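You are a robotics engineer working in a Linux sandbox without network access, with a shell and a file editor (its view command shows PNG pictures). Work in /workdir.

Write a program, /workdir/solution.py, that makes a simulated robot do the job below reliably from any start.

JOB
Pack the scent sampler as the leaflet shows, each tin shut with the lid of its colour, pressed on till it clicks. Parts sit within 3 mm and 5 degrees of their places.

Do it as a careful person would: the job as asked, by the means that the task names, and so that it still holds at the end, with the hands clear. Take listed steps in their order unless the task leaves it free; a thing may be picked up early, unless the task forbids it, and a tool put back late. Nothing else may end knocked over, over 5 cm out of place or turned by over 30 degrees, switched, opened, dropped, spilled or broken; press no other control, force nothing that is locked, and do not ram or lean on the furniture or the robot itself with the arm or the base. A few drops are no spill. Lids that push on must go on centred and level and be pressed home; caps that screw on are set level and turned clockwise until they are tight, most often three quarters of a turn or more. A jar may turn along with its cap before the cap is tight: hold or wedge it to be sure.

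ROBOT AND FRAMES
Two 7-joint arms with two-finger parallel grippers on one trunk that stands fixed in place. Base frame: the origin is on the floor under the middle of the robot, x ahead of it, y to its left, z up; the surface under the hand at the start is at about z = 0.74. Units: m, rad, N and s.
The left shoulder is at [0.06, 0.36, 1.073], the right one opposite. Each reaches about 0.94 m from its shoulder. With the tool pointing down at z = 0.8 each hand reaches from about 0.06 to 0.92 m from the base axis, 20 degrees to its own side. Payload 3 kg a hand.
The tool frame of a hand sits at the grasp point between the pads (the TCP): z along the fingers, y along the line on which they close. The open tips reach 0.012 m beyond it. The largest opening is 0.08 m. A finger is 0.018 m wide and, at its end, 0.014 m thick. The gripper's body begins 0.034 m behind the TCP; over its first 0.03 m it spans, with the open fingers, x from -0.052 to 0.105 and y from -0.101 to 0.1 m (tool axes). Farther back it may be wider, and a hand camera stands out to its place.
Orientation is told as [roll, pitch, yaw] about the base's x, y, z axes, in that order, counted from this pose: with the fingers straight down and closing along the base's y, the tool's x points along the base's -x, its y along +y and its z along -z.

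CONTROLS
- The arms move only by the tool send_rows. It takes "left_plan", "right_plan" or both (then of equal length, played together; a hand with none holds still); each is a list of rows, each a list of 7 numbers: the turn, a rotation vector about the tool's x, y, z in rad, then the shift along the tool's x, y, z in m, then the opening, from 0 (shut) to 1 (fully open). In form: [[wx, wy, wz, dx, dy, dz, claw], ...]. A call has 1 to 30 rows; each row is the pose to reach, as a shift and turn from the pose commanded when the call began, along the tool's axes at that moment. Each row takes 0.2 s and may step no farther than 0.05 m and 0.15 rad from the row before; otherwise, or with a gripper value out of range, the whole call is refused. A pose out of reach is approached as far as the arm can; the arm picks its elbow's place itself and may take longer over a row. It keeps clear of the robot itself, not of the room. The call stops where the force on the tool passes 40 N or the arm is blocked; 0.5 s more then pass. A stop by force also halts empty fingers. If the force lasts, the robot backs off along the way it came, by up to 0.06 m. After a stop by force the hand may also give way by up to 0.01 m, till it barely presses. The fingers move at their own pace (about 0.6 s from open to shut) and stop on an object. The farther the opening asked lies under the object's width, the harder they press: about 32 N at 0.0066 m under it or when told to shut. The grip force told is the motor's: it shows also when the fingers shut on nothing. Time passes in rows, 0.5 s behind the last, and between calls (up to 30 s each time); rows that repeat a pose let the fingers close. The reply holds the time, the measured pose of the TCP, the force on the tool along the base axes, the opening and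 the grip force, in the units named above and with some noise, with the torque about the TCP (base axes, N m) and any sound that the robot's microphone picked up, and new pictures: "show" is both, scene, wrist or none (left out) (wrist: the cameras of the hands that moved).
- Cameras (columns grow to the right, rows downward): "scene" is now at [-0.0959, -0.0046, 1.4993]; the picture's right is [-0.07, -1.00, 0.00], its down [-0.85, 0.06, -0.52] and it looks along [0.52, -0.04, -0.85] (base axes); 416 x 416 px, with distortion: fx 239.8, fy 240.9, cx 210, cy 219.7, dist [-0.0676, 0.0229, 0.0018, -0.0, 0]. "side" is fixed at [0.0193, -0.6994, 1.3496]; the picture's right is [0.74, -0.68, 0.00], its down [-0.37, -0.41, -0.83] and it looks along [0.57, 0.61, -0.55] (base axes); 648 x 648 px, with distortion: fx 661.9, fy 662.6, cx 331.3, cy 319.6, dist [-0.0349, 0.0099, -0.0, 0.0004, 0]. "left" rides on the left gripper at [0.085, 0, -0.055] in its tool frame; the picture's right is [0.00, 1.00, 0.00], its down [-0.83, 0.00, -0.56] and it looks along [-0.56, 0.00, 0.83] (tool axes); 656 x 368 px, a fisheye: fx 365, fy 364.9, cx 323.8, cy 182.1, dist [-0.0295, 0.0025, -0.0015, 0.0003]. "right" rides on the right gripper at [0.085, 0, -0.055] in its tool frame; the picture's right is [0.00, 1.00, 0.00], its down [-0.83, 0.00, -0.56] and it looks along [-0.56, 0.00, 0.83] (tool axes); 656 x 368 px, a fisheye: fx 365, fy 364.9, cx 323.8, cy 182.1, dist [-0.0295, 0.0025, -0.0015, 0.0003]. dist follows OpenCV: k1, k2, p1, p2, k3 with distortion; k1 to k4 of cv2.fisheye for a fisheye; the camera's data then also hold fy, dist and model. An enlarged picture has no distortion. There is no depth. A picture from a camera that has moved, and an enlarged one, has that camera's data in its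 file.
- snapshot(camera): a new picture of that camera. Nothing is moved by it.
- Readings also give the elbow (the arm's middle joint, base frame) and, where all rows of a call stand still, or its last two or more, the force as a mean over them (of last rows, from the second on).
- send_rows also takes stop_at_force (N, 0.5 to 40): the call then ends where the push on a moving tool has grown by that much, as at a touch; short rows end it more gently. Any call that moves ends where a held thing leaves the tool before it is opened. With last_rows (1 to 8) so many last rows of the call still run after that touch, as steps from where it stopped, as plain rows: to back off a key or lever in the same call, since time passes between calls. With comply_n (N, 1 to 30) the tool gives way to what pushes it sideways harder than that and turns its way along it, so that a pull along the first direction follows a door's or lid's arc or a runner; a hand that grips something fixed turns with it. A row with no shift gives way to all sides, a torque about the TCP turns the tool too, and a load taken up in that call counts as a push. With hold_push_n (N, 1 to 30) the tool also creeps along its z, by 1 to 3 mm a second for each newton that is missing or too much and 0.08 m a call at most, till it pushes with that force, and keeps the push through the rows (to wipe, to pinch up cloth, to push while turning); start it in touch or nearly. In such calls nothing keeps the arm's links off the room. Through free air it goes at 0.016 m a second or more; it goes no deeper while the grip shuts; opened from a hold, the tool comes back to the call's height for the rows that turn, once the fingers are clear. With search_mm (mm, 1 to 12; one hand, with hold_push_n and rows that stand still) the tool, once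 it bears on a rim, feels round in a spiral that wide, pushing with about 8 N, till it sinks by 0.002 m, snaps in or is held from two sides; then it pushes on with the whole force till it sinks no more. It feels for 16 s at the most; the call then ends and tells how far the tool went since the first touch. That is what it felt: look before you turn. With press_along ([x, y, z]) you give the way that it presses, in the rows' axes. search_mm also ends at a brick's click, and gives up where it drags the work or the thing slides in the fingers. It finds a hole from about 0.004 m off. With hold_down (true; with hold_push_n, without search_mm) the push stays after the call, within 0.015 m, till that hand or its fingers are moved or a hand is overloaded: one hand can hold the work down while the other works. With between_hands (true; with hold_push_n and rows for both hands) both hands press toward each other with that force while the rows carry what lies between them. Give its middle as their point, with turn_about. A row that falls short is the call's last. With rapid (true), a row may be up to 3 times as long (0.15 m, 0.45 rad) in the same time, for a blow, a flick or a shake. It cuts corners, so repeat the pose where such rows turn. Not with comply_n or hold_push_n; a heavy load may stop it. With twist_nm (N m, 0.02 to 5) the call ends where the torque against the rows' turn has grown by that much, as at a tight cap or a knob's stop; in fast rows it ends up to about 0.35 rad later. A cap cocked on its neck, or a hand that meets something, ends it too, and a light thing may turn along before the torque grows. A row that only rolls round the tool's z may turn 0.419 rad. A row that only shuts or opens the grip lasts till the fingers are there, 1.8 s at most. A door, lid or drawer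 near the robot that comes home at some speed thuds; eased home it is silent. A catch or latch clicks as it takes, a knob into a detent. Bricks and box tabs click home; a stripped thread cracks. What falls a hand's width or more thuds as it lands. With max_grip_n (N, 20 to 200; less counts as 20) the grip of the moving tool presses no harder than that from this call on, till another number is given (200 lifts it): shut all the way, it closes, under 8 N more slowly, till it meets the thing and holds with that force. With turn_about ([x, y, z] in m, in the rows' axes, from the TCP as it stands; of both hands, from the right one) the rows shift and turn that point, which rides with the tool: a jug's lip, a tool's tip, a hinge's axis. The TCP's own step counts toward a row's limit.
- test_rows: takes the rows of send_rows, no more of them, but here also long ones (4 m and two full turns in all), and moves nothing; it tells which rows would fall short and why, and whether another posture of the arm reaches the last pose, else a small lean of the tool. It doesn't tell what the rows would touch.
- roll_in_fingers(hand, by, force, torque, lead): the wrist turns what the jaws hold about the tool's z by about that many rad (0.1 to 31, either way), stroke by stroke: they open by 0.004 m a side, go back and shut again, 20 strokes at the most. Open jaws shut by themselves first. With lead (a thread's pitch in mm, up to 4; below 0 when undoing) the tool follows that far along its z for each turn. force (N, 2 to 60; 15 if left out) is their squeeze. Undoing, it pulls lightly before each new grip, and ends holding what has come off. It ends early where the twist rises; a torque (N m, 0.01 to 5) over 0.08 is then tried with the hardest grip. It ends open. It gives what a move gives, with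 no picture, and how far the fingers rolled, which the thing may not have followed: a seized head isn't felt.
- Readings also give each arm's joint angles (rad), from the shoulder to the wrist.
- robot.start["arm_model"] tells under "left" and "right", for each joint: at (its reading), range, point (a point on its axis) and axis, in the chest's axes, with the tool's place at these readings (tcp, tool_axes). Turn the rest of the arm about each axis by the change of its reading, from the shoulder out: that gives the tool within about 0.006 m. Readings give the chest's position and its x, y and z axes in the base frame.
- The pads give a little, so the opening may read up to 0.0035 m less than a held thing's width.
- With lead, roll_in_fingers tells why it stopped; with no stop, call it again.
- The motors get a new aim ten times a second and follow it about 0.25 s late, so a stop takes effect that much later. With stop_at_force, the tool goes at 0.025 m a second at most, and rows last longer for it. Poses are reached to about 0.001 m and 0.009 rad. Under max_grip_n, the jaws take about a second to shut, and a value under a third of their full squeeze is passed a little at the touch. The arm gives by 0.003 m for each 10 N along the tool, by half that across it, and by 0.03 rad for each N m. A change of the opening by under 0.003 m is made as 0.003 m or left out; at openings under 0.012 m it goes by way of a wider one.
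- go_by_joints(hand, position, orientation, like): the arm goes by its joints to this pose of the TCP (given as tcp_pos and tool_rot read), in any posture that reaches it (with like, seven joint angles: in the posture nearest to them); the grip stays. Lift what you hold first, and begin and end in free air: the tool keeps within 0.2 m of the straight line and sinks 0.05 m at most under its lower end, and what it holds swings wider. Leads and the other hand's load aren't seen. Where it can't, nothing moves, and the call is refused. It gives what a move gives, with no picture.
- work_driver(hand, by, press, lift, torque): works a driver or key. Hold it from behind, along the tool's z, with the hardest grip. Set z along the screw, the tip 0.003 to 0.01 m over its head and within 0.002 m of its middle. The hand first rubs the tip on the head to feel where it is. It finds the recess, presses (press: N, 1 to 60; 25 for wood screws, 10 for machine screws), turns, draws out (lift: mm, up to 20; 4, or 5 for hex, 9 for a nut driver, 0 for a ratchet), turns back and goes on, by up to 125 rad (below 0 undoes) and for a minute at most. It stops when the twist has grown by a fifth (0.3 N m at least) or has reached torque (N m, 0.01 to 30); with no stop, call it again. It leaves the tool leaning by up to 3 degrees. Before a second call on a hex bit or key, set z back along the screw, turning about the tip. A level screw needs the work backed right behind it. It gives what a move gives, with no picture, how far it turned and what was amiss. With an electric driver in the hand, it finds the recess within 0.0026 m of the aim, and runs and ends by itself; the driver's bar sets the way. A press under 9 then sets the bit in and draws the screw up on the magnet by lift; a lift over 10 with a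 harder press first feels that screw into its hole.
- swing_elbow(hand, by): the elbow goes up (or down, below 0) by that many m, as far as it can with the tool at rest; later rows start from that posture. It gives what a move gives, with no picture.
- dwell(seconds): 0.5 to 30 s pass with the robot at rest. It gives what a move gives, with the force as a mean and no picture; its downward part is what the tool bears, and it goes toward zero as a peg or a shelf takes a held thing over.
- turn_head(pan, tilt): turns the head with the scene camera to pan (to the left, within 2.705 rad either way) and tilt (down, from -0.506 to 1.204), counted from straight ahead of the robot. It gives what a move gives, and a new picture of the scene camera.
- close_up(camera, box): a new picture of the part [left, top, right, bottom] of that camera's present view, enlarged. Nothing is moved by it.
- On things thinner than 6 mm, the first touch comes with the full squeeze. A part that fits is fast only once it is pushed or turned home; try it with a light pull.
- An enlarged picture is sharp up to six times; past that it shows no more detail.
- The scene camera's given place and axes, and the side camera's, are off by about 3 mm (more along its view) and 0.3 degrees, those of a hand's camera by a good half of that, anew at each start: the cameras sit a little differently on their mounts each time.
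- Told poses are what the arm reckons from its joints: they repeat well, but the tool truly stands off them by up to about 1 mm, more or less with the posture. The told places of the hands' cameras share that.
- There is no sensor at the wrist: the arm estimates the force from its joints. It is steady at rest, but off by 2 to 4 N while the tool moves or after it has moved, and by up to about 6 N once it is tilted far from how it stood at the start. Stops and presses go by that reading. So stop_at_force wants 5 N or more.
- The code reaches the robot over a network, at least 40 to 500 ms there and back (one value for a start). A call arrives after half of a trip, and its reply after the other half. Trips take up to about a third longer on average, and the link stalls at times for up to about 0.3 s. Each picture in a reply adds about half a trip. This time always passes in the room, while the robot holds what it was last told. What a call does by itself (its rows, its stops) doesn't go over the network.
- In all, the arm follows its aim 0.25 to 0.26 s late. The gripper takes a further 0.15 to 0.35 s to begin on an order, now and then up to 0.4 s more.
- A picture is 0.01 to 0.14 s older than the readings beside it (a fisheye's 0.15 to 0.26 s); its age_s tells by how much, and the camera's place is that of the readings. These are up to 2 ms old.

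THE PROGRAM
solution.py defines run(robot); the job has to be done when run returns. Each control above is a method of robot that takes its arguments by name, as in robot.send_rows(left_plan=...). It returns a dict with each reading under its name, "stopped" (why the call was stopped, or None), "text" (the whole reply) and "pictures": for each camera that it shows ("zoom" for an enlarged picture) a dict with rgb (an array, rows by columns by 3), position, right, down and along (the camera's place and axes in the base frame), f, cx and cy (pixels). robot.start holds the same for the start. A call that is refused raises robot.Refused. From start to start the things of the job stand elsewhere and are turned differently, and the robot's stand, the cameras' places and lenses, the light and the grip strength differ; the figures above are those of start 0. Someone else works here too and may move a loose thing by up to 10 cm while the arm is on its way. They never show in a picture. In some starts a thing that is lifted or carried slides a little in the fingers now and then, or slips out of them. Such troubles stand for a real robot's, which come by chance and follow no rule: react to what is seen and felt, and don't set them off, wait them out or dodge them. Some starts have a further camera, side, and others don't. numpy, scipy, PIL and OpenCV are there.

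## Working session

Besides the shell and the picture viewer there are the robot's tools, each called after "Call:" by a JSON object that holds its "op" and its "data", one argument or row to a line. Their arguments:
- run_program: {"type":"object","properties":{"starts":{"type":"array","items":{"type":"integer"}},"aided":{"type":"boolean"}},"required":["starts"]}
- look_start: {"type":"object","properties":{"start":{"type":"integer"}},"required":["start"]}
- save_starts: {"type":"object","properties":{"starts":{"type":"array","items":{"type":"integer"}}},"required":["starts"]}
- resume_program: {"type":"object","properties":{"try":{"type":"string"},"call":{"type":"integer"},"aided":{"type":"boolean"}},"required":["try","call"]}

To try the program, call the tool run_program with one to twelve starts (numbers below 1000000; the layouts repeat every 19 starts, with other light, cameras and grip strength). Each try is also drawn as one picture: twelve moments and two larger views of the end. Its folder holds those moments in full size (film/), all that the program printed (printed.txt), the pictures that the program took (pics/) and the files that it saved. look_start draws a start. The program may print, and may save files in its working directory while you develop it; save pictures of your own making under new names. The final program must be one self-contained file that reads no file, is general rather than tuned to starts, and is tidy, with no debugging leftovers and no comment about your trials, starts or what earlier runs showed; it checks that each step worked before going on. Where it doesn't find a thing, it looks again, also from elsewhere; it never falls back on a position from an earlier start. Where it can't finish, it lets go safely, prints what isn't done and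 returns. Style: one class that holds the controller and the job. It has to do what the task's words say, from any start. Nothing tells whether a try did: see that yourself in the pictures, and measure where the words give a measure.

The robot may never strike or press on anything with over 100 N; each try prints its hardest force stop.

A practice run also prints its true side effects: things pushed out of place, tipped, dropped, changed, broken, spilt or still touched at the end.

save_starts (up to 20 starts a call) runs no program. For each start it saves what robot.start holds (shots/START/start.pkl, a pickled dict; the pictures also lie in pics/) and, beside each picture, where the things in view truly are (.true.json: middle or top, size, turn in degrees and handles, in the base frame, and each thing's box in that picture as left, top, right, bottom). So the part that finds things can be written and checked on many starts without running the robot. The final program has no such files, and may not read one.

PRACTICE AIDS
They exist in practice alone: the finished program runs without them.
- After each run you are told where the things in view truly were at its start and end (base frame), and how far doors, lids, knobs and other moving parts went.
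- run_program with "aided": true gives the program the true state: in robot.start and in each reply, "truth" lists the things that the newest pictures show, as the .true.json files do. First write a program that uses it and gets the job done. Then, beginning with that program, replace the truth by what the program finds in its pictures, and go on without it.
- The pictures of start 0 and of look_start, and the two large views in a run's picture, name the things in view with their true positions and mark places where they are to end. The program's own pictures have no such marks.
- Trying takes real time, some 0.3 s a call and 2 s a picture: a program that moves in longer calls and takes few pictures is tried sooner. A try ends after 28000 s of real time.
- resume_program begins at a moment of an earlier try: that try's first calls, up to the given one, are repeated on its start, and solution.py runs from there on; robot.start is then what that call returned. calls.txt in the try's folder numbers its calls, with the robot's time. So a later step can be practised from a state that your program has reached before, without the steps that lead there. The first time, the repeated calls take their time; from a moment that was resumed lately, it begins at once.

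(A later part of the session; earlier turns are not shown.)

Call:
{"op": "run_program", "data": {
  "starts": [26],
  "aided": true
}}

```text
start 26: the program ran to its end; ended at 783 s after 334 calls; force stops 1, the hardest at 40 N; side effects: none; picture: runs/013_start26/film.png
truly, at the start (base frame, m): sampler case middle [0.615, -0.042, 0.767], turned -90.0 degrees; long divider middle [0.543, -0.312, 0.769], turned -90.0 degrees; short divider middle [0.463, -0.312, 0.769], turned -90.0 degrees; short divider middle [0.503, -0.312, 0.769], turned -90.0 degrees; pink tin middle [0.588, 0.303, 0.77], turned -90.0 degrees; green tin middle [0.588, 0.218, 0.77], turned -90.0 degrees; orange tin middle [0.678, 0.303, 0.77], turned -90.0 degrees; purple tin middle [0.704, 0.206, 0.77], turned 120.0 degrees; match pot middle [0.569, 0.112, 0.772], turned 57.0 degrees; snuffer bell middle [0.678, 0.128, 0.772], turned -90.0 degrees; case cover middle [0.74, -0.363, 0.787], turned 164.0 degrees; pink lid middle [0.483, 0.138, 0.757], turned -90.0 degrees; green lid middle [0.483, 0.308, 0.757], turned -90.0 degrees; orange lid middle [0.483, 0.053, 0.757], turned -90.0 degrees; purple lid middle [0.447, 0.224, 0.757], turned -148.0 degrees; divider stand middle [0.503, -0.312, 0.758], turned -90.0 degrees
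truly, at the end (base frame, m): sampler case middle [0.612, -0.044, 0.767], turned -91.0 degrees; long divider middle [0.621, -0.044, 0.771], turned -91.0 degrees; short divider middle [0.621, -0.015, 0.771], turned 179.0 degrees; short divider middle [0.614, -0.204, 0.754], turned 179.0 degrees; pink tin middle [0.588, 0.303, 0.77], turned -90.0 degrees; green tin middle [0.588, 0.218, 0.77], turned -90.0 degrees; orange tin middle [0.678, 0.303, 0.77], turned -90.0 degrees; purple tin middle [0.704, 0.206, 0.77], turned 120.0 degrees; match pot middle [0.569, 0.112, 0.772], turned 57.0 degrees; snuffer bell middle [0.678, 0.128, 0.772], turned -90.0 degrees; case cover middle [0.74, -0.363, 0.787], turned 164.0 degrees; pink lid middle [0.483, 0.138, 0.757], turned -90.0 degrees; green lid middle [0.483, 0.308, 0.757], turned -90.0 degrees; orange lid middle [0.483, 0.053, 0.757], turned -90.0 degrees; purple lid middle [0.447, 0.224, 0.757], turned -148.0 degrees; divider stand middle [0.503, -0.312, 0.758], turned -90.0 degrees
Trying again: the long divider does not go into its place
Trying again: the long divider does not go into its place
Trying again: the long divider does not go into its place
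Trying again: the first short divider cannot be lined up with its place
Trying again: the second short divider cannot be lined up with its place
Trying again: no hand can get at the second short divider or its place
Trying again: no hand can get at the second short divider or its place
Trying again: no hand can get at the second short divider or its place
Trying again: no hand can get at the second short divider or its place
Trying again: no hand can get at the second short divider or its place
Trying again: no hand can get at the second short divider or its place
Trying again: no hand can get at the second short divider or its place
Stopped: the second short divider could not be put in its place. Not done: second short divider, purple tin, orange tin, green tin, pink tin, purple lid, orange lid, green lid, pink lid, match pot, snuffer bell, cover
```

```bash
cd /workdir; sed -n 18,120p runs/013_start26/log.txt | cut -c1-170; wc -l src/*.py
```

```text
 10 calibrate left
 14  refit case e0.81 p0.98 n218 [614.8 -42.3 770. ] y-89.7 t0.0 |err [-0.2 -0.3  3. ] y0 t0
 17  refit case e0.72 p0.98 n215 [615.2 -41.2 767.4] y-89.8 t0.0 |err [0.2 0.8 0.4] y0 t0
 21  refit case e0.64 p0.81 n209 [613.5 -42.4 766.8] y-89.8 t0.0 |err [-1.5 -0.4 -0.2] y0 t0
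 21 calibrate [0.8 0.1 1.1]
 21 calibrate right
 27  refit case e0.64 p0.98 n219 [615.5 -42.7 766.6] y-90.0 t0.0 |err [ 0.5 -0.7 -0.4] y0 t0
 30  refit case e0.76 p0.90 n206 [615.5 -41.6 766. ] y-89.9 t0.0 |err [ 0.5  0.4 -1. ] y0 t0
 34  refit case e0.74 p0.98 n214 [615.7 -41.8 766.8] y-90.0 t0.0 |err [ 0.7  0.2 -0.2] y-0 t0
 34 calibrate [-0.   0.2 -0.5]
 34 install long divider
 34  locate long divider
 37   seek second short divider s0.83 [ 502.7 -311.2  769. ] y89.8 t0.0 |err [-0.3  0.8  0. ] y-0 t0
 41   refit long divider e0.87 p0.93 n301 [ 543.3 -311.1  769.1] y90.0 t0.0 |err [0.3 0.9 0.1] y0 t0
 41  transfer long divider
 41   route right final=True cost 0.4 pick [ 543.3 -326.1  781.6] lean 0 yaw 90 drop [623.  -58.  783.5] lean 0 yaw 90 room 4.6 11.5
 41   pick long divider
 43    refit long divider e0.72 p0.95 n126 [ 543.3 -311.7  769. ] y90.1 t0.0 |err [ 0.3  0.3 -0. ] y0 t0
 46   pick gap 3.0
 46   crossing z 0.822
 47   align right
 48    refit long divider e0.83 p0.63 n88 [623.3 -43.  810.7] y90.2 t4.2 |err [1.3 0.  1.7] y0 t0
 48    refit case e0.61 p0.56 n119 [615.7 -41.8 766.9] y-90.0 t0.0 |err [ 0.7  0.2 -0.1] y0 t0
 50    refit long divider e0.85 p0.74 n90 [623.6 -41.9 797.1] y89.8 t0.3 |err [0.6 0.1 2.1] y-0 t4
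 50    refit case e0.55 p0.19 n93 [615.5 -41.9 767.1] y-90.0 t0.0 |err [0.5 0.1 0.1] y-0 t0
 51   call stopped in row 13 (right hand): F [623.4 -57.7 785. ] F[-1.   1.1 -0.3] []
 51   set_down short by 4.5
 52   align right
 53    refit long divider e0.85 p0.74 n89 [623.6 -43.  797.5] y90.2 t0.2 |err [ 0.6 -1.   2.5] y0 t2
 53    refit case e0.55 p0.19 n93 [615.6 -42.4 766.9] y-90.0 t0.0 |err [ 0.6 -0.4 -0.1] y0 t0
 54   call stopped in row 13 (right hand): F [623.1 -57.8 783.4] F[-0.7  0.3 -0.1] []
 54   set_down short by 3.4
 55   align right
 56    refit long divider e0.85 p0.74 n89 [623.5 -42.8 797. ] y90.1 t0.1 |err [ 0.5 -0.8  3. ] y0 t0
 56    refit case e0.55 p0.19 n93 [615.6 -42.4 767. ] y-90.0 t0.0 |err [ 0.6 -0.4  0. ] y-0 t0
 57   call stopped in row 13 (right hand): F [623.  -57.9 783.3] F[-1.1  0.7  0.5] []
 57   set_down short by 3.3
 58   !! transfer Trouble('the long divider does not go into its place')
 58  let_go 
 58   crossing z 0.818
 61   call stopped in row 3 (right hand): F [ 494.5 -116.   775.4] F[-1.8 -0.6  2.1] []
 61   set_down short by 3.1
 63  locate long divider
 70   refit long divider e0.88 p0.89 n334 [495.  -99.4 762.9] y90.0 t0.0 |err [-0.   0.6 -0.1] y0 t0
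 70  transfer long divider
 70   route right final=True cost 0.2 pick [ 495.  -114.4  775.4] lean 0 yaw 90 drop [623.6 -57.4 783.5] lean 0 yaw 90 room 11.3 11.5
 70   pick long divider
 72    refit long divider e0.72 p0.85 n126 [495.3 -99.6 762.9] y90.0 t0.0 |err [ 0.3  0.4 -0.1] y0 t0
 75   pick gap 3.0
 75   crossing z 0.821
 76   align right
 77    refit long divider e0.86 p0.74 n89 [624.3 -43.  811. ] y90.3 t4.4 |err [ 1.3 -0.   2. ] y0 t0
 77    refit case e0.61 p0.56 n119 [615.6 -42.1 766.7] y-90.0 t0.0 |err [ 0.6 -0.1 -0.3] y0 t0
 79    refit long divider e0.84 p0.74 n89 [623.9 -41.9 796.4] y90.1 t0.2 |err [ 0.9 -0.9  2.4] y0 t4
 79    refit case e0.56 p0.20 n94 [615.6 -42.5 767.1] y-90.0 t0.0 |err [ 0.6 -0.5  0.1] y0 t0
 80   call stopped in row 12 (right hand): F [623.3 -57.6 784.6] F[-0.9 -0.1  0.8] []
 80   set_down short by 4.7
 81   align right
 82    refit long divider e0.86 p0.74 n87 [624.1 -42.7 798.1] y90.0 t0.3 |err [ 1.1 -0.7  3.1] y0 t1
 82    refit case e0.55 p0.19 n94 [615.7 -42.4 766.9] y-90.0 t0.0 |err [ 0.7 -0.4 -0.1] y-0 t0
 83   call stopped in row 13 (right hand): F [622.7 -57.2 783.2] F[-0.2  0.7 -0.3] []
 83   set_down short by 4.5
 84   align right
 85    refit long divider e0.86 p0.74 n89 [623.6 -42.7 796. ] y90.0 t0.2 |err [ 0.6 -0.7  3. ] y-0 t1
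 85    refit case e0.55 p0.19 n93 [615.7 -42.4 767.1] y-90.1 t0.0 |err [ 0.7 -0.4  0.1] y-0 t0
 86   call stopped in row 12 (right hand): F [623.1 -57.5 782.7] F[-0.5  0.5  0.5] []
 86   set_down short by 2.9
 87   !! transfer Trouble('the long divider does not go into its place')
 87  let_go 
 87   crossing z 0.818
 90   call stopped in row 3 (right hand): F [ 495.1 -114.7  774.7] F[-0.2  1.   1.9] []
 90   set_down short by 3.1
 92  locate long divider
 99   refit long divider e0.86 p0.95 n334 [495.6 -99.1 763.2] y89.9 t0.1 |err [0.6 0.9 0.2] y-0 t0
 99  transfer long divider
 99   route right final=True cost 0.2 pick [ 495.6 -114.1  775.8] lean 0 yaw 90 drop [623.6 -57.4 783.6] lean 0 yaw 90 room 11.7 11.5
 99   pick long divider
101    refit long divider e0.72 p0.85 n126 [495.8 -99.7 763.2] y89.9 t0.1 |err [0.8 0.3 0.2] y-0 t0
104   pick gap 3.0
104   crossing z 0.821
105   align right
106    refit long divider e0.85 p0.74 n89 [624.7 -43.8 811.3] y90.3 t4.4 |err [ 0.7 -0.8  2.3] y0 t0
106    refit case e0.61 p0.56 n120 [615.4 -42.1 766.7] y-90.1 t0.0 |err [ 0.4 -0.1 -0.3] y-0 t0
108    refit long divider e0.85 p0.74 n90 [624.2 -42.1 796.8] y89.9 t0.3 |err [ 0.2 -0.1  1.8] y-0 t4
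108    refit case e0.56 p0.19 n93 [615.6 -42.3 767.1] y-90.0 t0.0 |err [ 0.6 -0.3  0.1] y-0 t0
109   call stopped in row 11 (right hand): F [623.2 -58.  788.6] F[-1.2  0.2  0.9] []
109   set_down short by 9.0
110   align right
111    refit long divider e0.84 p0.74 n88 [622.5 -42.  796.4] y90.0 t0.4 |err [0.5 0.  1.4] y-0 t5
111    refit case e0.57 p0.19 n93 [615.  -42.4 767.2] y-90.3 t0.0 |err [-0.  -0.4  0.2] y-0 t0
112   call stopped in row 12 (right hand): F [622.4 -58.6 785.6] F[-1.3  0.3  0.2] []
112   set_down short by 5.2
113   align right
114    refit long divider e0.86 p0.74 n89 [623.1 -43.4 798.3] y89.9 t0.3 |err [ 0.1 -0.4  2.3] y-0 t1
114    refit case e0.56 p0.19 n95 [615.  -42.7 767. ] y-90.2 t0.0 |err [-0.  -0.7 -0. ] y-0 t0
115   call stopped in row 13 (right hand): F [622.1 -57.6 782.4] F[-0.4 -0.2 -0.2] []
115   set_down short by 3.4
116   !! transfer Trouble('the long divider does not go into its place')
116  let_go 
116   crossing z 0.817
119   call stopped in row 3 (right hand): F [ 494.  -115.8  774.8] F[-1.2 -0.8  0.1] []
119   set_down short by 3.1
121  locate long divider
   16 src/collect.py
   61 src/log.py
  412 src/p1_head.py
  266 src/p2_see.py
  140 src/p3_move.py
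   65 src/p4_find.py
  163 src/p5_plan.py
  482 src/p6_job.py
 1605 total
```

```bash
cd /workdir; cat src/p6_job.py
```

```text
    # ------------------------------------------------------------------ keeping track

    def place_of(self, name):
        return self.apply(self.poses[name], self.shapes[name].centre[None])[0]

    def outline_of(self, name):
        return self.apply(self.poses[name], self.shapes[name].corners)

    def update(self, name, pose):
        """Notes a thing's pose; what is packed on it goes along."""
        if name in self.poses:
            change = pose @ np.linalg.inv(self.poses[name])
            for other in self.packed:
                if PLAN[other][0] == name:
                    self.update(other, change @ self.poses[other])
        if not self.shapes[name].period and self.tilt(pose) > 0.12:
            across = self.unit(np.cross(UP, pose[:3, 2]) + [0, 1e-6, 0])
            pose = pose.copy()
            pose[:3, 0], pose[:3, 1] = np.cross(across, pose[:3, 2]), across
            self.labelled.discard(name)
        self.poses[name] = pose

    def may_overlap(self, name):
        """The things that may seem to share a thing's room: it fits on them, or they on it."""
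        if name in ("case", "cover"):
            return [name, "case", "cover", *self.packed]
        others = [name, "stand", "case", "cover", *self.lost]
        if name.endswith("divider"):
            return others + [other for other in self.packed if other.endswith("divider")]
        return others + [name.replace("lid", "tin"), name.replace("tin", "lid")] * (
            name.replace("lid", "tin") in self.packed)

    def is_taken(self, name, pose):
        """Whether a sighting of a thing at `pose` is really one of another known thing."""
        shape = self.shapes[name]
        if name.endswith("divider"):
            return any(abs(other[:3, 0] @ pose[:3, 0]) > 0.95 and np.abs(
                self.apply(np.linalg.inv(other) @ pose, shape.centre[None])[0] - shape.centre
            ).dot([10, 100, 30]) < 1.2 for other in (
                self.poses[key] for key in self.poses if key.endswith("divider") and key != name))
        inner = shape.centre + (shape.skin - shape.centre) * 0.6
        return self.clearance(pose[None], inner, self.may_overlap(name), -np.inf)[0] < -1.5 * MM

    def settled(self, name, pose):
        """A nearly level pose set level on what the thing stands on; any other pose as it is."""
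        heights = np.array([TABLE_TOP, BOARD_TOP, self.shapes[name].floor])
        if name in PLAN and PLAN[name][0] in self.poses:
            goal = self.goal(name)[:3, 3]
            if np.linalg.norm(goal[:2] - pose[:2, 3]) < 0.008:
                heights = goal[2:]
        height = heights[np.argmin(np.abs(heights - pose[2, 3]))]
        if self.tilt(pose) > 0.06 or abs(height - pose[2, 3]) > 0.007:
            return pose
        return self.frame((*pose[:2, 3], height), UP * self.yaw(pose))

    def seek(self, name, pictures, middle, span, ways=("upright", "leaning")):
        """The best sighting of a thing within `span` of `middle`, trying the ways in turn."""
        shape, best = self.shapes[name], Record(score=0.0)
        for way in ways:
            if best.score < shape.sure + 0.12:
                for sighting in self.sightings(name, pictures, middle, span, way):
                    sighting.score -= 0.06 * (way != "upright")
                    if sighting.score > best.score and not self.is_taken(name, sighting.pose):
                        best, sighting.pose = sighting, self.settled(name, sighting.pose)
        return best

    def refit(self, name, pose, pictures, doubt, *wider, axes=np.eye(3)):
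        """Fits a thing near the pose expected, or within a `wider` doubt if that fits far better."""
        shape, screens = self.shapes[name], self.screens(name)

        def rated(start, spread, window, handicap):
            fit = self.fit(shape, start, pictures, spread, screens, window, axes)
            fit.score = fit.edges * min(1, 0.7 + fit.paint) - handicap
            return fit

        best = rated(pose, doubt, 2 * MM, 0.0)
        for spread in wider:
            if best.score < 0.75:
                freedom = np.abs(np.kron(np.eye(2), axes)) @ spread / 2
                starts = [pose, *self.search(shape, pose[None], pictures, freedom, 2)]
                fits = [rated(start, spread, 3 * MM, 0.09) for start in starts]
                best = max([best] + [fit for fit in fits if fit.count > 0.8 * best.count],
                           key=lambda fit: fit.score)
        return best

    def follow(self, name, pictures, sure=None):
        """Measures a resting thing near its known pose. Returns whether it is there.

        Whether it leans or stands proud is judged only from two pictures or more.
        """
        shape, pose = self.shapes[name], self.settled(name, self.poses[name])
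        spin, swing = 0.02 if shape.period else 1e-6, min(0.15, 0.005 / shape.radius)
        doubts = [[2 * MM, 2 * MM, 0.4 * MM, 0.002, 0.002, spin],
                  [7 * MM, 7 * MM, 0.4 * MM, 0.002, 0.002, 3 * spin]]
        if len(pictures) > 1 and name in PLAN:
            doubts = doubts[:2 * int(self.tilt(pose) < 0.01)]
            doubts.append([5 * MM, 5 * MM, 5 * MM, swing, swing, 3 * spin])
        sighting = self.refit(name, pose, pictures, *np.array(doubts))
        found = sighting.score > (sure or shape.sure)
        if found:
            self.update(name, sighting.pose)
        return found

    def review(self, picture):
        """Looks whether the loose things in a picture are still where they were."""
        for name in [name for name in self.poses if name not in (*self.packed, *self.lost, "stand")]:
            shape, pose, screens = self.shapes[name], self.poses[name], self.screens(name)
            showing = self.showing(shape, pose[None], picture)[0].sum()
            if len(self.visible_edges(shape, pose, picture, screens)) < 0.7 * showing:
                continue
            there = self.fit(shape, pose, [picture], [3 * MM] * 3 + [0.01] * 3, screens, 3 * MM)
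            if there.score < 0.7 * shape.sure:
                sighting = self.seek(name, [picture], self.place_of(name)[:2], 0.13, ["upright"])
                if sighting.score > shape.sure + 0.05:
                    self.labelled.discard(name)
                    self.update(name, sighting.pose)

    def survey(self, names):
        """Looks over the whole table, from more places if need be, till the things are found."""
        pictures, self.lost = [], set(names)
        for rounds in SURVEY_VIEWS:
            for hand, side in zip(HANDS, (1, -1)):
                for x, y, z, ahead in rounds:
                    self.travel(hand, self.viewing([x, side * y - 0.06, z],
                                                   [ahead, side * y - 0.06, BOARD_TOP]), WIDEST_GAP)
                    pictures.append(self.glance(hand))
            for name in [name for name in names if name in self.lost]:
                middle, span = ((0.85, -0.1), (0.25, 0.35)) if name == "leaflet" else WORKING_AREA
                ways = ["upright"] + ["leaning", "fallen"] * (name in PLAN)
                sighting = self.seek(name, pictures[-4:], middle, span, ways)
                if sighting.score > self.shapes[name].sure:
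                    self.update(name, sighting.pose)
                    self.lost.discard(name)
            if not self.lost:
                return
        raise Trouble("not found: " + ", ".join(sorted(self.lost)))

    def look_at(self, point, distance, earlier=(), hands=HANDS, subject=()):
        hand, tool = self.vantage(point, distance, earlier, hands, subject)
        self.travel(hand, tool, WIDEST_GAP)
        return hand

    def locate(self, name):
        """Measures a thing from close by and from two sides; if it has gone, looks round for it."""
        for _ in range(3):
            if name not in self.lost:
                pictures = []
                for _ in range(2):
                    hand = self.look_at(self.place_of(name), 0.15 + self.shapes[name].radius,
                                        [picture.position for picture in pictures], subject=[name])
                    if not pictures:
                        self.review(self.glance(hand))
                    pictures.append(self.zoom(hand, self.outline_of(name)))
                if self.follow(name, pictures):
                    return pictures
            self.look_round(name)
        raise Trouble(f"the {name} cannot be made out")

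    def look_round(self, name):
        """Finds a thing that was moved or dropped near where it was last known."""
        middle, pictures = self.place_of(name) * [1, 1, 0] + UP * (BOARD_TOP + 0.02), []
        self.labelled.discard(name)
        self.packed.discard(name)
        del self.poses[name]
        for _ in range(3):
            hand = self.look_at(middle, 0.3, [picture.position for picture in pictures])
            pictures.append(self.zoom(hand, middle + 0.15 * np.array([[1, 1, 0], [-1, -1, 0], [1, -1, 0], [-1, 1, 0]])))
            self.review(pictures[-1])
            if len(pictures) > 1:
                ways = ["upright"] + ["leaning", "fallen"] * (name in PLAN)
                sighting = self.seek(name, pictures, middle[:2], 0.14, ways)
                if sighting.score > self.shapes[name].sure:
                    self.lost.discard(name)
                    return self.update(name, sighting.pose)
        return self.survey([name])

    def label_votes(self, name, picture):
        """For every third degree round a tin, whether its label (+) or its paint (-) shows."""
        pose, angles = self.poses[name], np.radians(np.arange(0, 360, 3))
        outs = np.column_stack([np.cos(angles), np.sin(angles), 0 * angles])
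        points = pose[:3, 3] + (outs * 24.1 + np.array([5, 29, 12, 14, 20, 22])[:, None, None] * UP) * MM
        columns, rows, inside = self.pixels(picture, points)
        tints = picture.tone[rows, columns] - picture.tone[rows, columns].mean(-1, keepdims=True)
        columns, rows, _ = self.pixels(picture, pose[:3, 3] + (outs * 9 + 33 * UP) * MM)
        wax = np.median(picture.tone[rows, columns], 0)
        paint = tints[:2].mean(0)
        contrast = wax - wax.mean() - paint
        share = np.median(((tints[2:] - paint) * contrast).sum(-1), 0) / ((contrast ** 2).sum(-1) + 0.01)
        shown = inside.all(0) & ((outs * self.unit(picture.position - points[3])).sum(1) > 0.17)
        shown &= ~self.hidden(picture.position, points[0], picture.screens + self.screens(name))
        return np.clip(4 * (share - 0.42), -1, 1) * shown

    def read_label(self, name, pictures):
        """Turns a tin's frame to its label, looking from more sides till the label is seen."""
        window = np.where(np.abs(self.wrap(np.arange(0, 360, 3), 360)) <= LABEL_HALF_ANGLE, 1.0, 0.0)
        for _ in range(4):
            votes = sum(self.label_votes(name, picture) for picture in pictures)
            scores = np.array([np.roll(window, k) @ votes for k in range(len(votes))])
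            likely = np.exp(1j * np.radians(3 * np.flatnonzero(scores > scores.max() - 1.5)))
            if abs(likely.mean()) > 0.997 and scores.max() > 3:
                self.labelled.add(name)
                self.poses[name] = self.frame(self.poses[name][:3, 3],
                                              UP * (np.angle(likely.mean()) + np.pi / 2))
                return
            hand = self.look_at(self.place_of(name), 0.18, [p.position for p in pictures], subject=[name])
            pictures.append(self.zoom(hand, self.outline_of(name)))
            if not self.follow(name, pictures[-1:]):
                raise Trouble(f"the {name} has moved")

    def calibrate(self, hand):
        """Finds how a hand's camera sits on its mount by measuring the case from three sides."""
        for _ in range(3):
            eyes, rates, seen = [], [], []
            for _ in range(3):
                self.look_at(self.place_of("case"), 0.22, eyes, [hand], ["case"])
                picture = self.zoom(hand, self.outline_of("case"))
                sighting = self.refit("case", self.poses["case"], [picture], [5 * MM] * 3 + [0.002, 0.002, 0.03])
                eyes.append(picture.position)
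                rates.append(np.hstack([self.tool(hand)[:3, :3], -np.eye(3)[:, :2]]))
                seen.append(UP * BOARD_TOP - sighting.pose[:3, 3])
                if sighting.score < self.shapes["case"].sure:
                    break
            else:
                rates, seen = np.vstack(rates), np.concatenate(seen)
                answer = np.linalg.solve(rates.T @ rates + np.diag([0.03] * 3 + [0, 0]), rates.T @ seen)
                if np.abs(rates @ answer - seen).max() < 2 * MM:
                    self.camera_shifts[hand] += answer[:3]
                    return
            self.locate("case")
        raise Trouble("the case cannot be measured")

    # ------------------------------------------------------------------ handling

    def travel(self, hand, target, gap=None, settle=True):
        """Takes a hand up, across and down to `target`, with the other one out of the way."""
        if self.working not in (hand, None):
            other, self.working = self.working, None
            self.travel(other, self.parks[other], settle=False)
        self.working = hand
        points = [self.hand_points(max(self.gap(hand), gap or 0))[::4], self.hand.body_skin]
        carried = self.riders(self.held) if self.held else []
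        points += [self.apply(self.in_hand(name), self.shapes[name].skin) for name in carried]
        way = self.crossing(hand, target, np.vstack(points), carried, 0.008 if carried else 0.02)
        if way[-1][2, 3] - target[2, 3] > MM and not carried:
            way.append(target)
        self.carry(hand, *way[int(way[0][2, 3] - self.aims[hand][2, 3] < MM):], gap=gap, rests=int(settle))

    def in_hand(self, name):
        return np.linalg.inv(self.grasp) @ np.linalg.inv(self.poses[self.held]) @ self.poses[name]

    def carry(self, hand, *poses, touch=None, **options):
        """Moves a hand and what it holds. With `touch` (N), returns whether it met something."""
        if touch:
            options.update(stop_at_force=touch, pace=options.get("pace", 5 * MM))
        stopped = self.move(hand, *poses, **options)
        if self.held:
            name = self.held
            for other, pose in [(other, self.in_hand(other)) for other in self.riders(name)]:
                self.poses[other] = self.tool(hand) @ pose
            if "left the tool" in (stopped or "") or self.gap(hand) < max(self.width - 6 * MM, MM):
                self.held = None
                self.lost.add(name)
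                raise Trouble(f"the {name} slipped out")
        if stopped and not touch:
            raise Trouble(stopped)
        return bool(stopped)

    def opening(self, width, room):
        return min(WIDEST_GAP, width + LEAST_SPARE + 2 * np.clip(room - 1.5 * MM, 2 * MM, 5 * MM))

    def pick(self, name, move):
        """Grips a thing after a last look from just above it."""
        hand, grasp = move.hand, np.linalg.inv(self.poses[name]) @ move.pick
        way = self.unit(UP - move.pick[:3, 1] * move.pick[2, 1])
        rise = self.outline_of(name)[:, 2].max() + 0.034 - move.pick[2, 3]
        self.travel(hand, self.shifted(move.pick, way * rise), self.opening(move.width, move.room))
        sighting = self.refit(name, self.poses[name], [self.zoom(hand, self.outline_of(name))],
                              [MM, MM, 0.3 * MM, 0.002, 0.002, 0.005])
        if sighting.score < self.shapes[name].sure - 0.1:
            raise Trouble(f"the {name} is no longer there")
        self.poses[name], tool = sighting.pose, sighting.pose @ grasp
        self.carry(hand, self.shifted(tool, way * (rise - 0.006)), tool, touch=8)
        if np.linalg.norm(self.tool(hand)[:3, 3] - tool[:3, 3]) > 3 * MM:
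            raise Trouble(f"the fingers met something beside the {name}")
        self.move(hand, gap=0.0)
        if not max(move.width - 4.5 * MM, MM) < self.gap(hand) < move.width + 3 * MM:
            self.move(hand, gap=self.opening(move.width, move.room))
            raise Trouble(f"the fingers did not close on the {name}")
        miss = np.linalg.inv(tool) @ self.tool(hand)
        self.grasp = grasp @ self.frame(miss[:3, 3] * [1, 0, 1], (0, miss[0, 2], 0))
        self.held, self.width = name, move.width
        self.carry(hand, self.shifted(self.aims[hand], way * 0.012), pace=0.008)

    def weigh_up(self, hand, picture):
        """Measures how the held thing sits in the fingers."""
        name, tool = self.held, self.tool(hand)
        shape = self.shapes[name]
        swing = min(0.25, 0.01 / shape.radius)
        spin = 0.008 if shape.period else 1e-6
        sighting = self.refit(name, self.poses[name], [picture], [1.5 * MM, 0.7 * MM, 0.5 * MM, 0.003, 0.006, spin],
                              np.array([6 * MM, MM, 6 * MM, 0.01, swing, spin]), axes=tool[:3, :3])
        if sighting.score > shape.sure - 0.1:
            self.poses[name], self.grasp = sighting.pose, np.linalg.inv(sighting.pose) @ tool
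        return sighting.score > shape.sure - 0.1

    def align(self, hand, seat):
        """Brings the held thing just over its place, `seat` in the frame of what it goes on."""
        name = self.held
        base, hover = PLAN[name][0], UP * self.shapes[name].hover
        for _ in range(7):
            place = self.apply(self.poses[base] @ seat, self.shapes[name].corners)
            around = self.outline_of("case" if base == "case" else base)
            picture = self.zoom(hand, np.vstack([place, around, self.outline_of(name)]))
            seen = self.weigh_up(hand, picture)
            if not self.follow(base, [picture], 0.4):
                self.find_case_again(hand)
                continue
            tool = self.shifted(self.poses[base] @ seat @ self.grasp, hover)
            shift = tool[:3, 3] - self.tool(hand)[:3, 3]
            turn = self.turn_between(self.tool(hand), tool)
            aim = self.nudged(self.aims[hand], shift, turn, np.zeros(3))
            if np.linalg.norm(shift[:2]) < MM and abs(shift[2]) < 3 * MM and np.linalg.norm(turn) < 0.012:
                if not seen:
                    break
                return self.shifted(aim, -hover)
            if np.linalg.norm(shift[:2]) > 0.008:
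                if not self.solve(hand, tool[None])[1][0]:
                    break
                self.travel(hand, tool)
            elif self.carry(hand, self.shifted(tool, UP * max(0, -shift[2])), tool, touch=8, rests=1):
                break
        raise Trouble(f"the {name} cannot be lined up with its place")

    def find_case_again(self, hand):
        """Finds the case from higher up, with a thing still in hand."""
        self.carry(hand, self.shifted(self.aims[hand], UP * max(0.02, 0.93 - self.aims[hand][2, 3])), rests=1)
        pictures = [self.glance(hand), self.zoom(hand, self.outline_of("case"))]
        sighting = self.seek("case", pictures, self.place_of("case")[:2], 0.13, ["upright"])
        if sighting.score < self.shapes["case"].sure - 0.05:
            raise Trouble("the case is not where it was")
        self.update("case", sighting.pose)

    def set_down(self, hand, tool):
        """Lowers the held thing till it rests, near `tool`. Returns how far short it stopped."""
        height = self.aims[hand][2, 3] - tool[2, 3]
        self.carry(hand, self.shifted(tool, UP * (height - MM)), self.shifted(tool, -2.5 * MM * UP),
                   touch=6, pace=3 * MM)
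        return self.tool(hand)[2, 3] - tool[2, 3]

    def release(self, hand, room):
        """Opens the fingers and draws them up."""
        self.held = None
        self.move(hand, gap=self.opening(self.width, room))
        self.carry(hand, self.shifted(self.aims[hand], UP * 0.045), pace=0.015, rests=1)

    def transfer(self, name):
        """Moves a thing to its place, or a step nearer. Returns the hand if it is there now."""
        move = self.route(name)
        end = move.drop @ np.linalg.inv(move.pick) @ self.poses[name]
        seat = np.linalg.inv(self.poses[PLAN[name][0]]) @ end
        self.pick(name, move)
        hand = move.hand
        self.travel(hand, self.shifted(end @ self.grasp, UP * (self.shapes[name].hover if move.final else 0.012)))
        if not move.final:
            self.weigh_up(hand, self.zoom(hand, self.outline_of(name)))
            self.set_down(hand, end @ self.grasp)
            self.release(hand, move.drop_room)
            self.update(name, self.frame(end[:3, 3] * [1, 1, 0] + UP * BOARD_TOP, UP * self.yaw(end)))
            return None
        for _ in range(3):
            tool = self.align(hand, seat)
            if self.set_down(hand, tool) < self.shapes[name].proud:
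                self.release(hand, move.drop_room)
                return hand
            self.carry(hand, self.shifted(tool, UP * self.shapes[name].hover), pace=0.01, rests=1)
        raise Trouble(f"the {name} does not go into its place")

    def press(self, name):
        """Presses a lid home with the shut fingers. Returns whether it clicked."""
        top = self.apply(self.poses[name], np.array([[0, 0, self.shapes[name].height]]))[0]
        turns = self.frame(turn=np.arange(12)[:, None] * np.pi / 6 * UP)
        tools = np.concatenate([self.frame(top) @ turns @ hold.grasp
                                for hold in self.holds((0, 0, 0), 0, LEANS, 12, 9)])
        cost = np.where(self.clearance(self.shifted(tools, -0.01 * UP), self.hand.body_skin) > 0.008, 0, np.inf)
        costs = np.array([cost + self.awkwardness(hand, tools) + (hand != self.working) + 0.3 * np.arccos(
            np.clip(tools[:, :3, 0] @ self.aims[hand][:3, 0], -1, 1)) for hand in HANDS])
        which, best = np.unravel_index(np.argmin(costs), costs.shape)
        hand, tool = HANDS[which], tools[best]
        self.travel(hand, self.shifted(tool, UP * 0.025), 0.0, settle=False)
        self.carry(hand, self.shifted(tool, -0.004 * UP), touch=6, pace=3 * MM)
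        heard = self.readings["text"]
        inward = self.unit((self.shoulders[hand] - top) * [1, 1, 0])
        along = self.unit(PRESS_SLANT * inward - UP) @ tool[:3, :3]
        for force in (18, 26, 30):
            if "snap" not in heard and "click" not in heard:
                self.move(hand, rests=8, hold_push_n=force, press_along=along.tolist())
                heard += self.readings["text"]
        self.move(hand, self.shifted(self.aims[hand], UP * 0.05), pace=0.015)
        self.move(hand, gap=WIDEST_GAP, rests=1)
        return "snap" in heard or "click" in heard

    def let_go(self):
        """Puts down what is held, on a free spot, and raises the hand."""
        hand, name = self.working, self.held
        if name:
            level = self.frame(turn=UP * self.yaw(self.poses[name]))
            for spot in self.free_spots(name, [self.place_of(name)]):
                tool = self.shifted(level, spot[:3, 3]) @ self.grasp
                points = np.vstack([self.hand_points(self.width + 0.014), self.hand.body_skin])
                if self.solve(hand, tool[None])[1][0] and self.clearance(tool[None], points, [name])[0] > MM:
                    self.travel(hand, self.shifted(tool, UP * 0.015))
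                    self.set_down(hand, tool)
                    break
            self.release(hand, 0.004)
        elif hand:
            self.move(hand, self.shifted(self.aims[hand], UP * max(0.01, 0.88 - self.aims[hand][2, 3])), pace=0.02)

    # ------------------------------------------------------------------ the job

    def misfit(self, name):
        """How far a thing lies from its place: sideways, in height and in angle."""
        shape = self.shapes[name]
        offset = np.linalg.inv(self.goal(name)) @ self.poses[name]
        turn = self.wrap(self.yaw(offset), shape.period) if shape.period else 0.0
        return np.linalg.norm(offset[:2, 3]), abs(offset[2, 3]), max(abs(turn), self.tilt(offset))

    def is_in_place(self, name):
        sideways, height, angle = self.misfit(name)
        return sideways < 2 * MM and height < 3 * MM and angle < 0.05

    def install(self, name):
        """Brings one part to its place and makes sure of it, starting afresh after any trouble."""
        for _ in range(8):
            try:
                pictures = self.locate(name)
                if self.misfit(name)[0] < 0.03:
                    self.follow("case", pictures)
                if not self.is_in_place(name):
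                    if name.endswith("tin") and name not in self.labelled and self.tilt(self.poses[name]) < 0.12:
                        self.read_label(name, pictures)
                    hand = self.transfer(name)
                    if not hand:
                        continue
                    pictures = [self.zoom(hand, self.outline_of("case"))]
                    if not (self.follow("case", pictures) and self.follow(name, pictures)
                            and self.is_in_place(name)):
                        continue
                if name.endswith("lid") and not self.press(name):
                    raise Trouble(f"the {name} did not click")
                self.packed.add(name)
                return
            except (Trouble, self.robot.Refused) as trouble:
                print(f"Trying again: {trouble}")
                self.let_go()
        raise Trouble(f"the {name} could not be put in its place")

    def pack(self):
        self.survey(["leaflet", "case", *PLAN])
        rack = [self.poses[name] for name in PLAN if name.endswith("divider")]
        self.poses["stand"] = self.frame(np.mean(rack, 0)[:3, 3] * [1, 1, 0] + UP * BOARD_TOP,
                                         UP * self.yaw(rack[0]))
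        self.board_outline = ConvexHull(np.vstack(
            [self.outline_of(name) if name in ("stand", "case") else self.place_of(name)[None]
             for name, pose in self.poses.items() if name != "leaflet" and self.tilt(pose) < 0.03])[:, :2]).equations
        for hand in HANDS:
            self.calibrate(hand)
        for name in PLAN:
            self.install(name)

    def work(self):
        try:
            self.pack()
        except (Trouble, self.robot.Refused) as trouble:
            print(f"Stopped: {trouble}. Not done: "
                  + ", ".join(name for name in PLAN if name not in self.packed))
        self.let_go()
        self.travel(self.working, self.parks[self.working])


def run(robot):
    Packer(robot).work()
```

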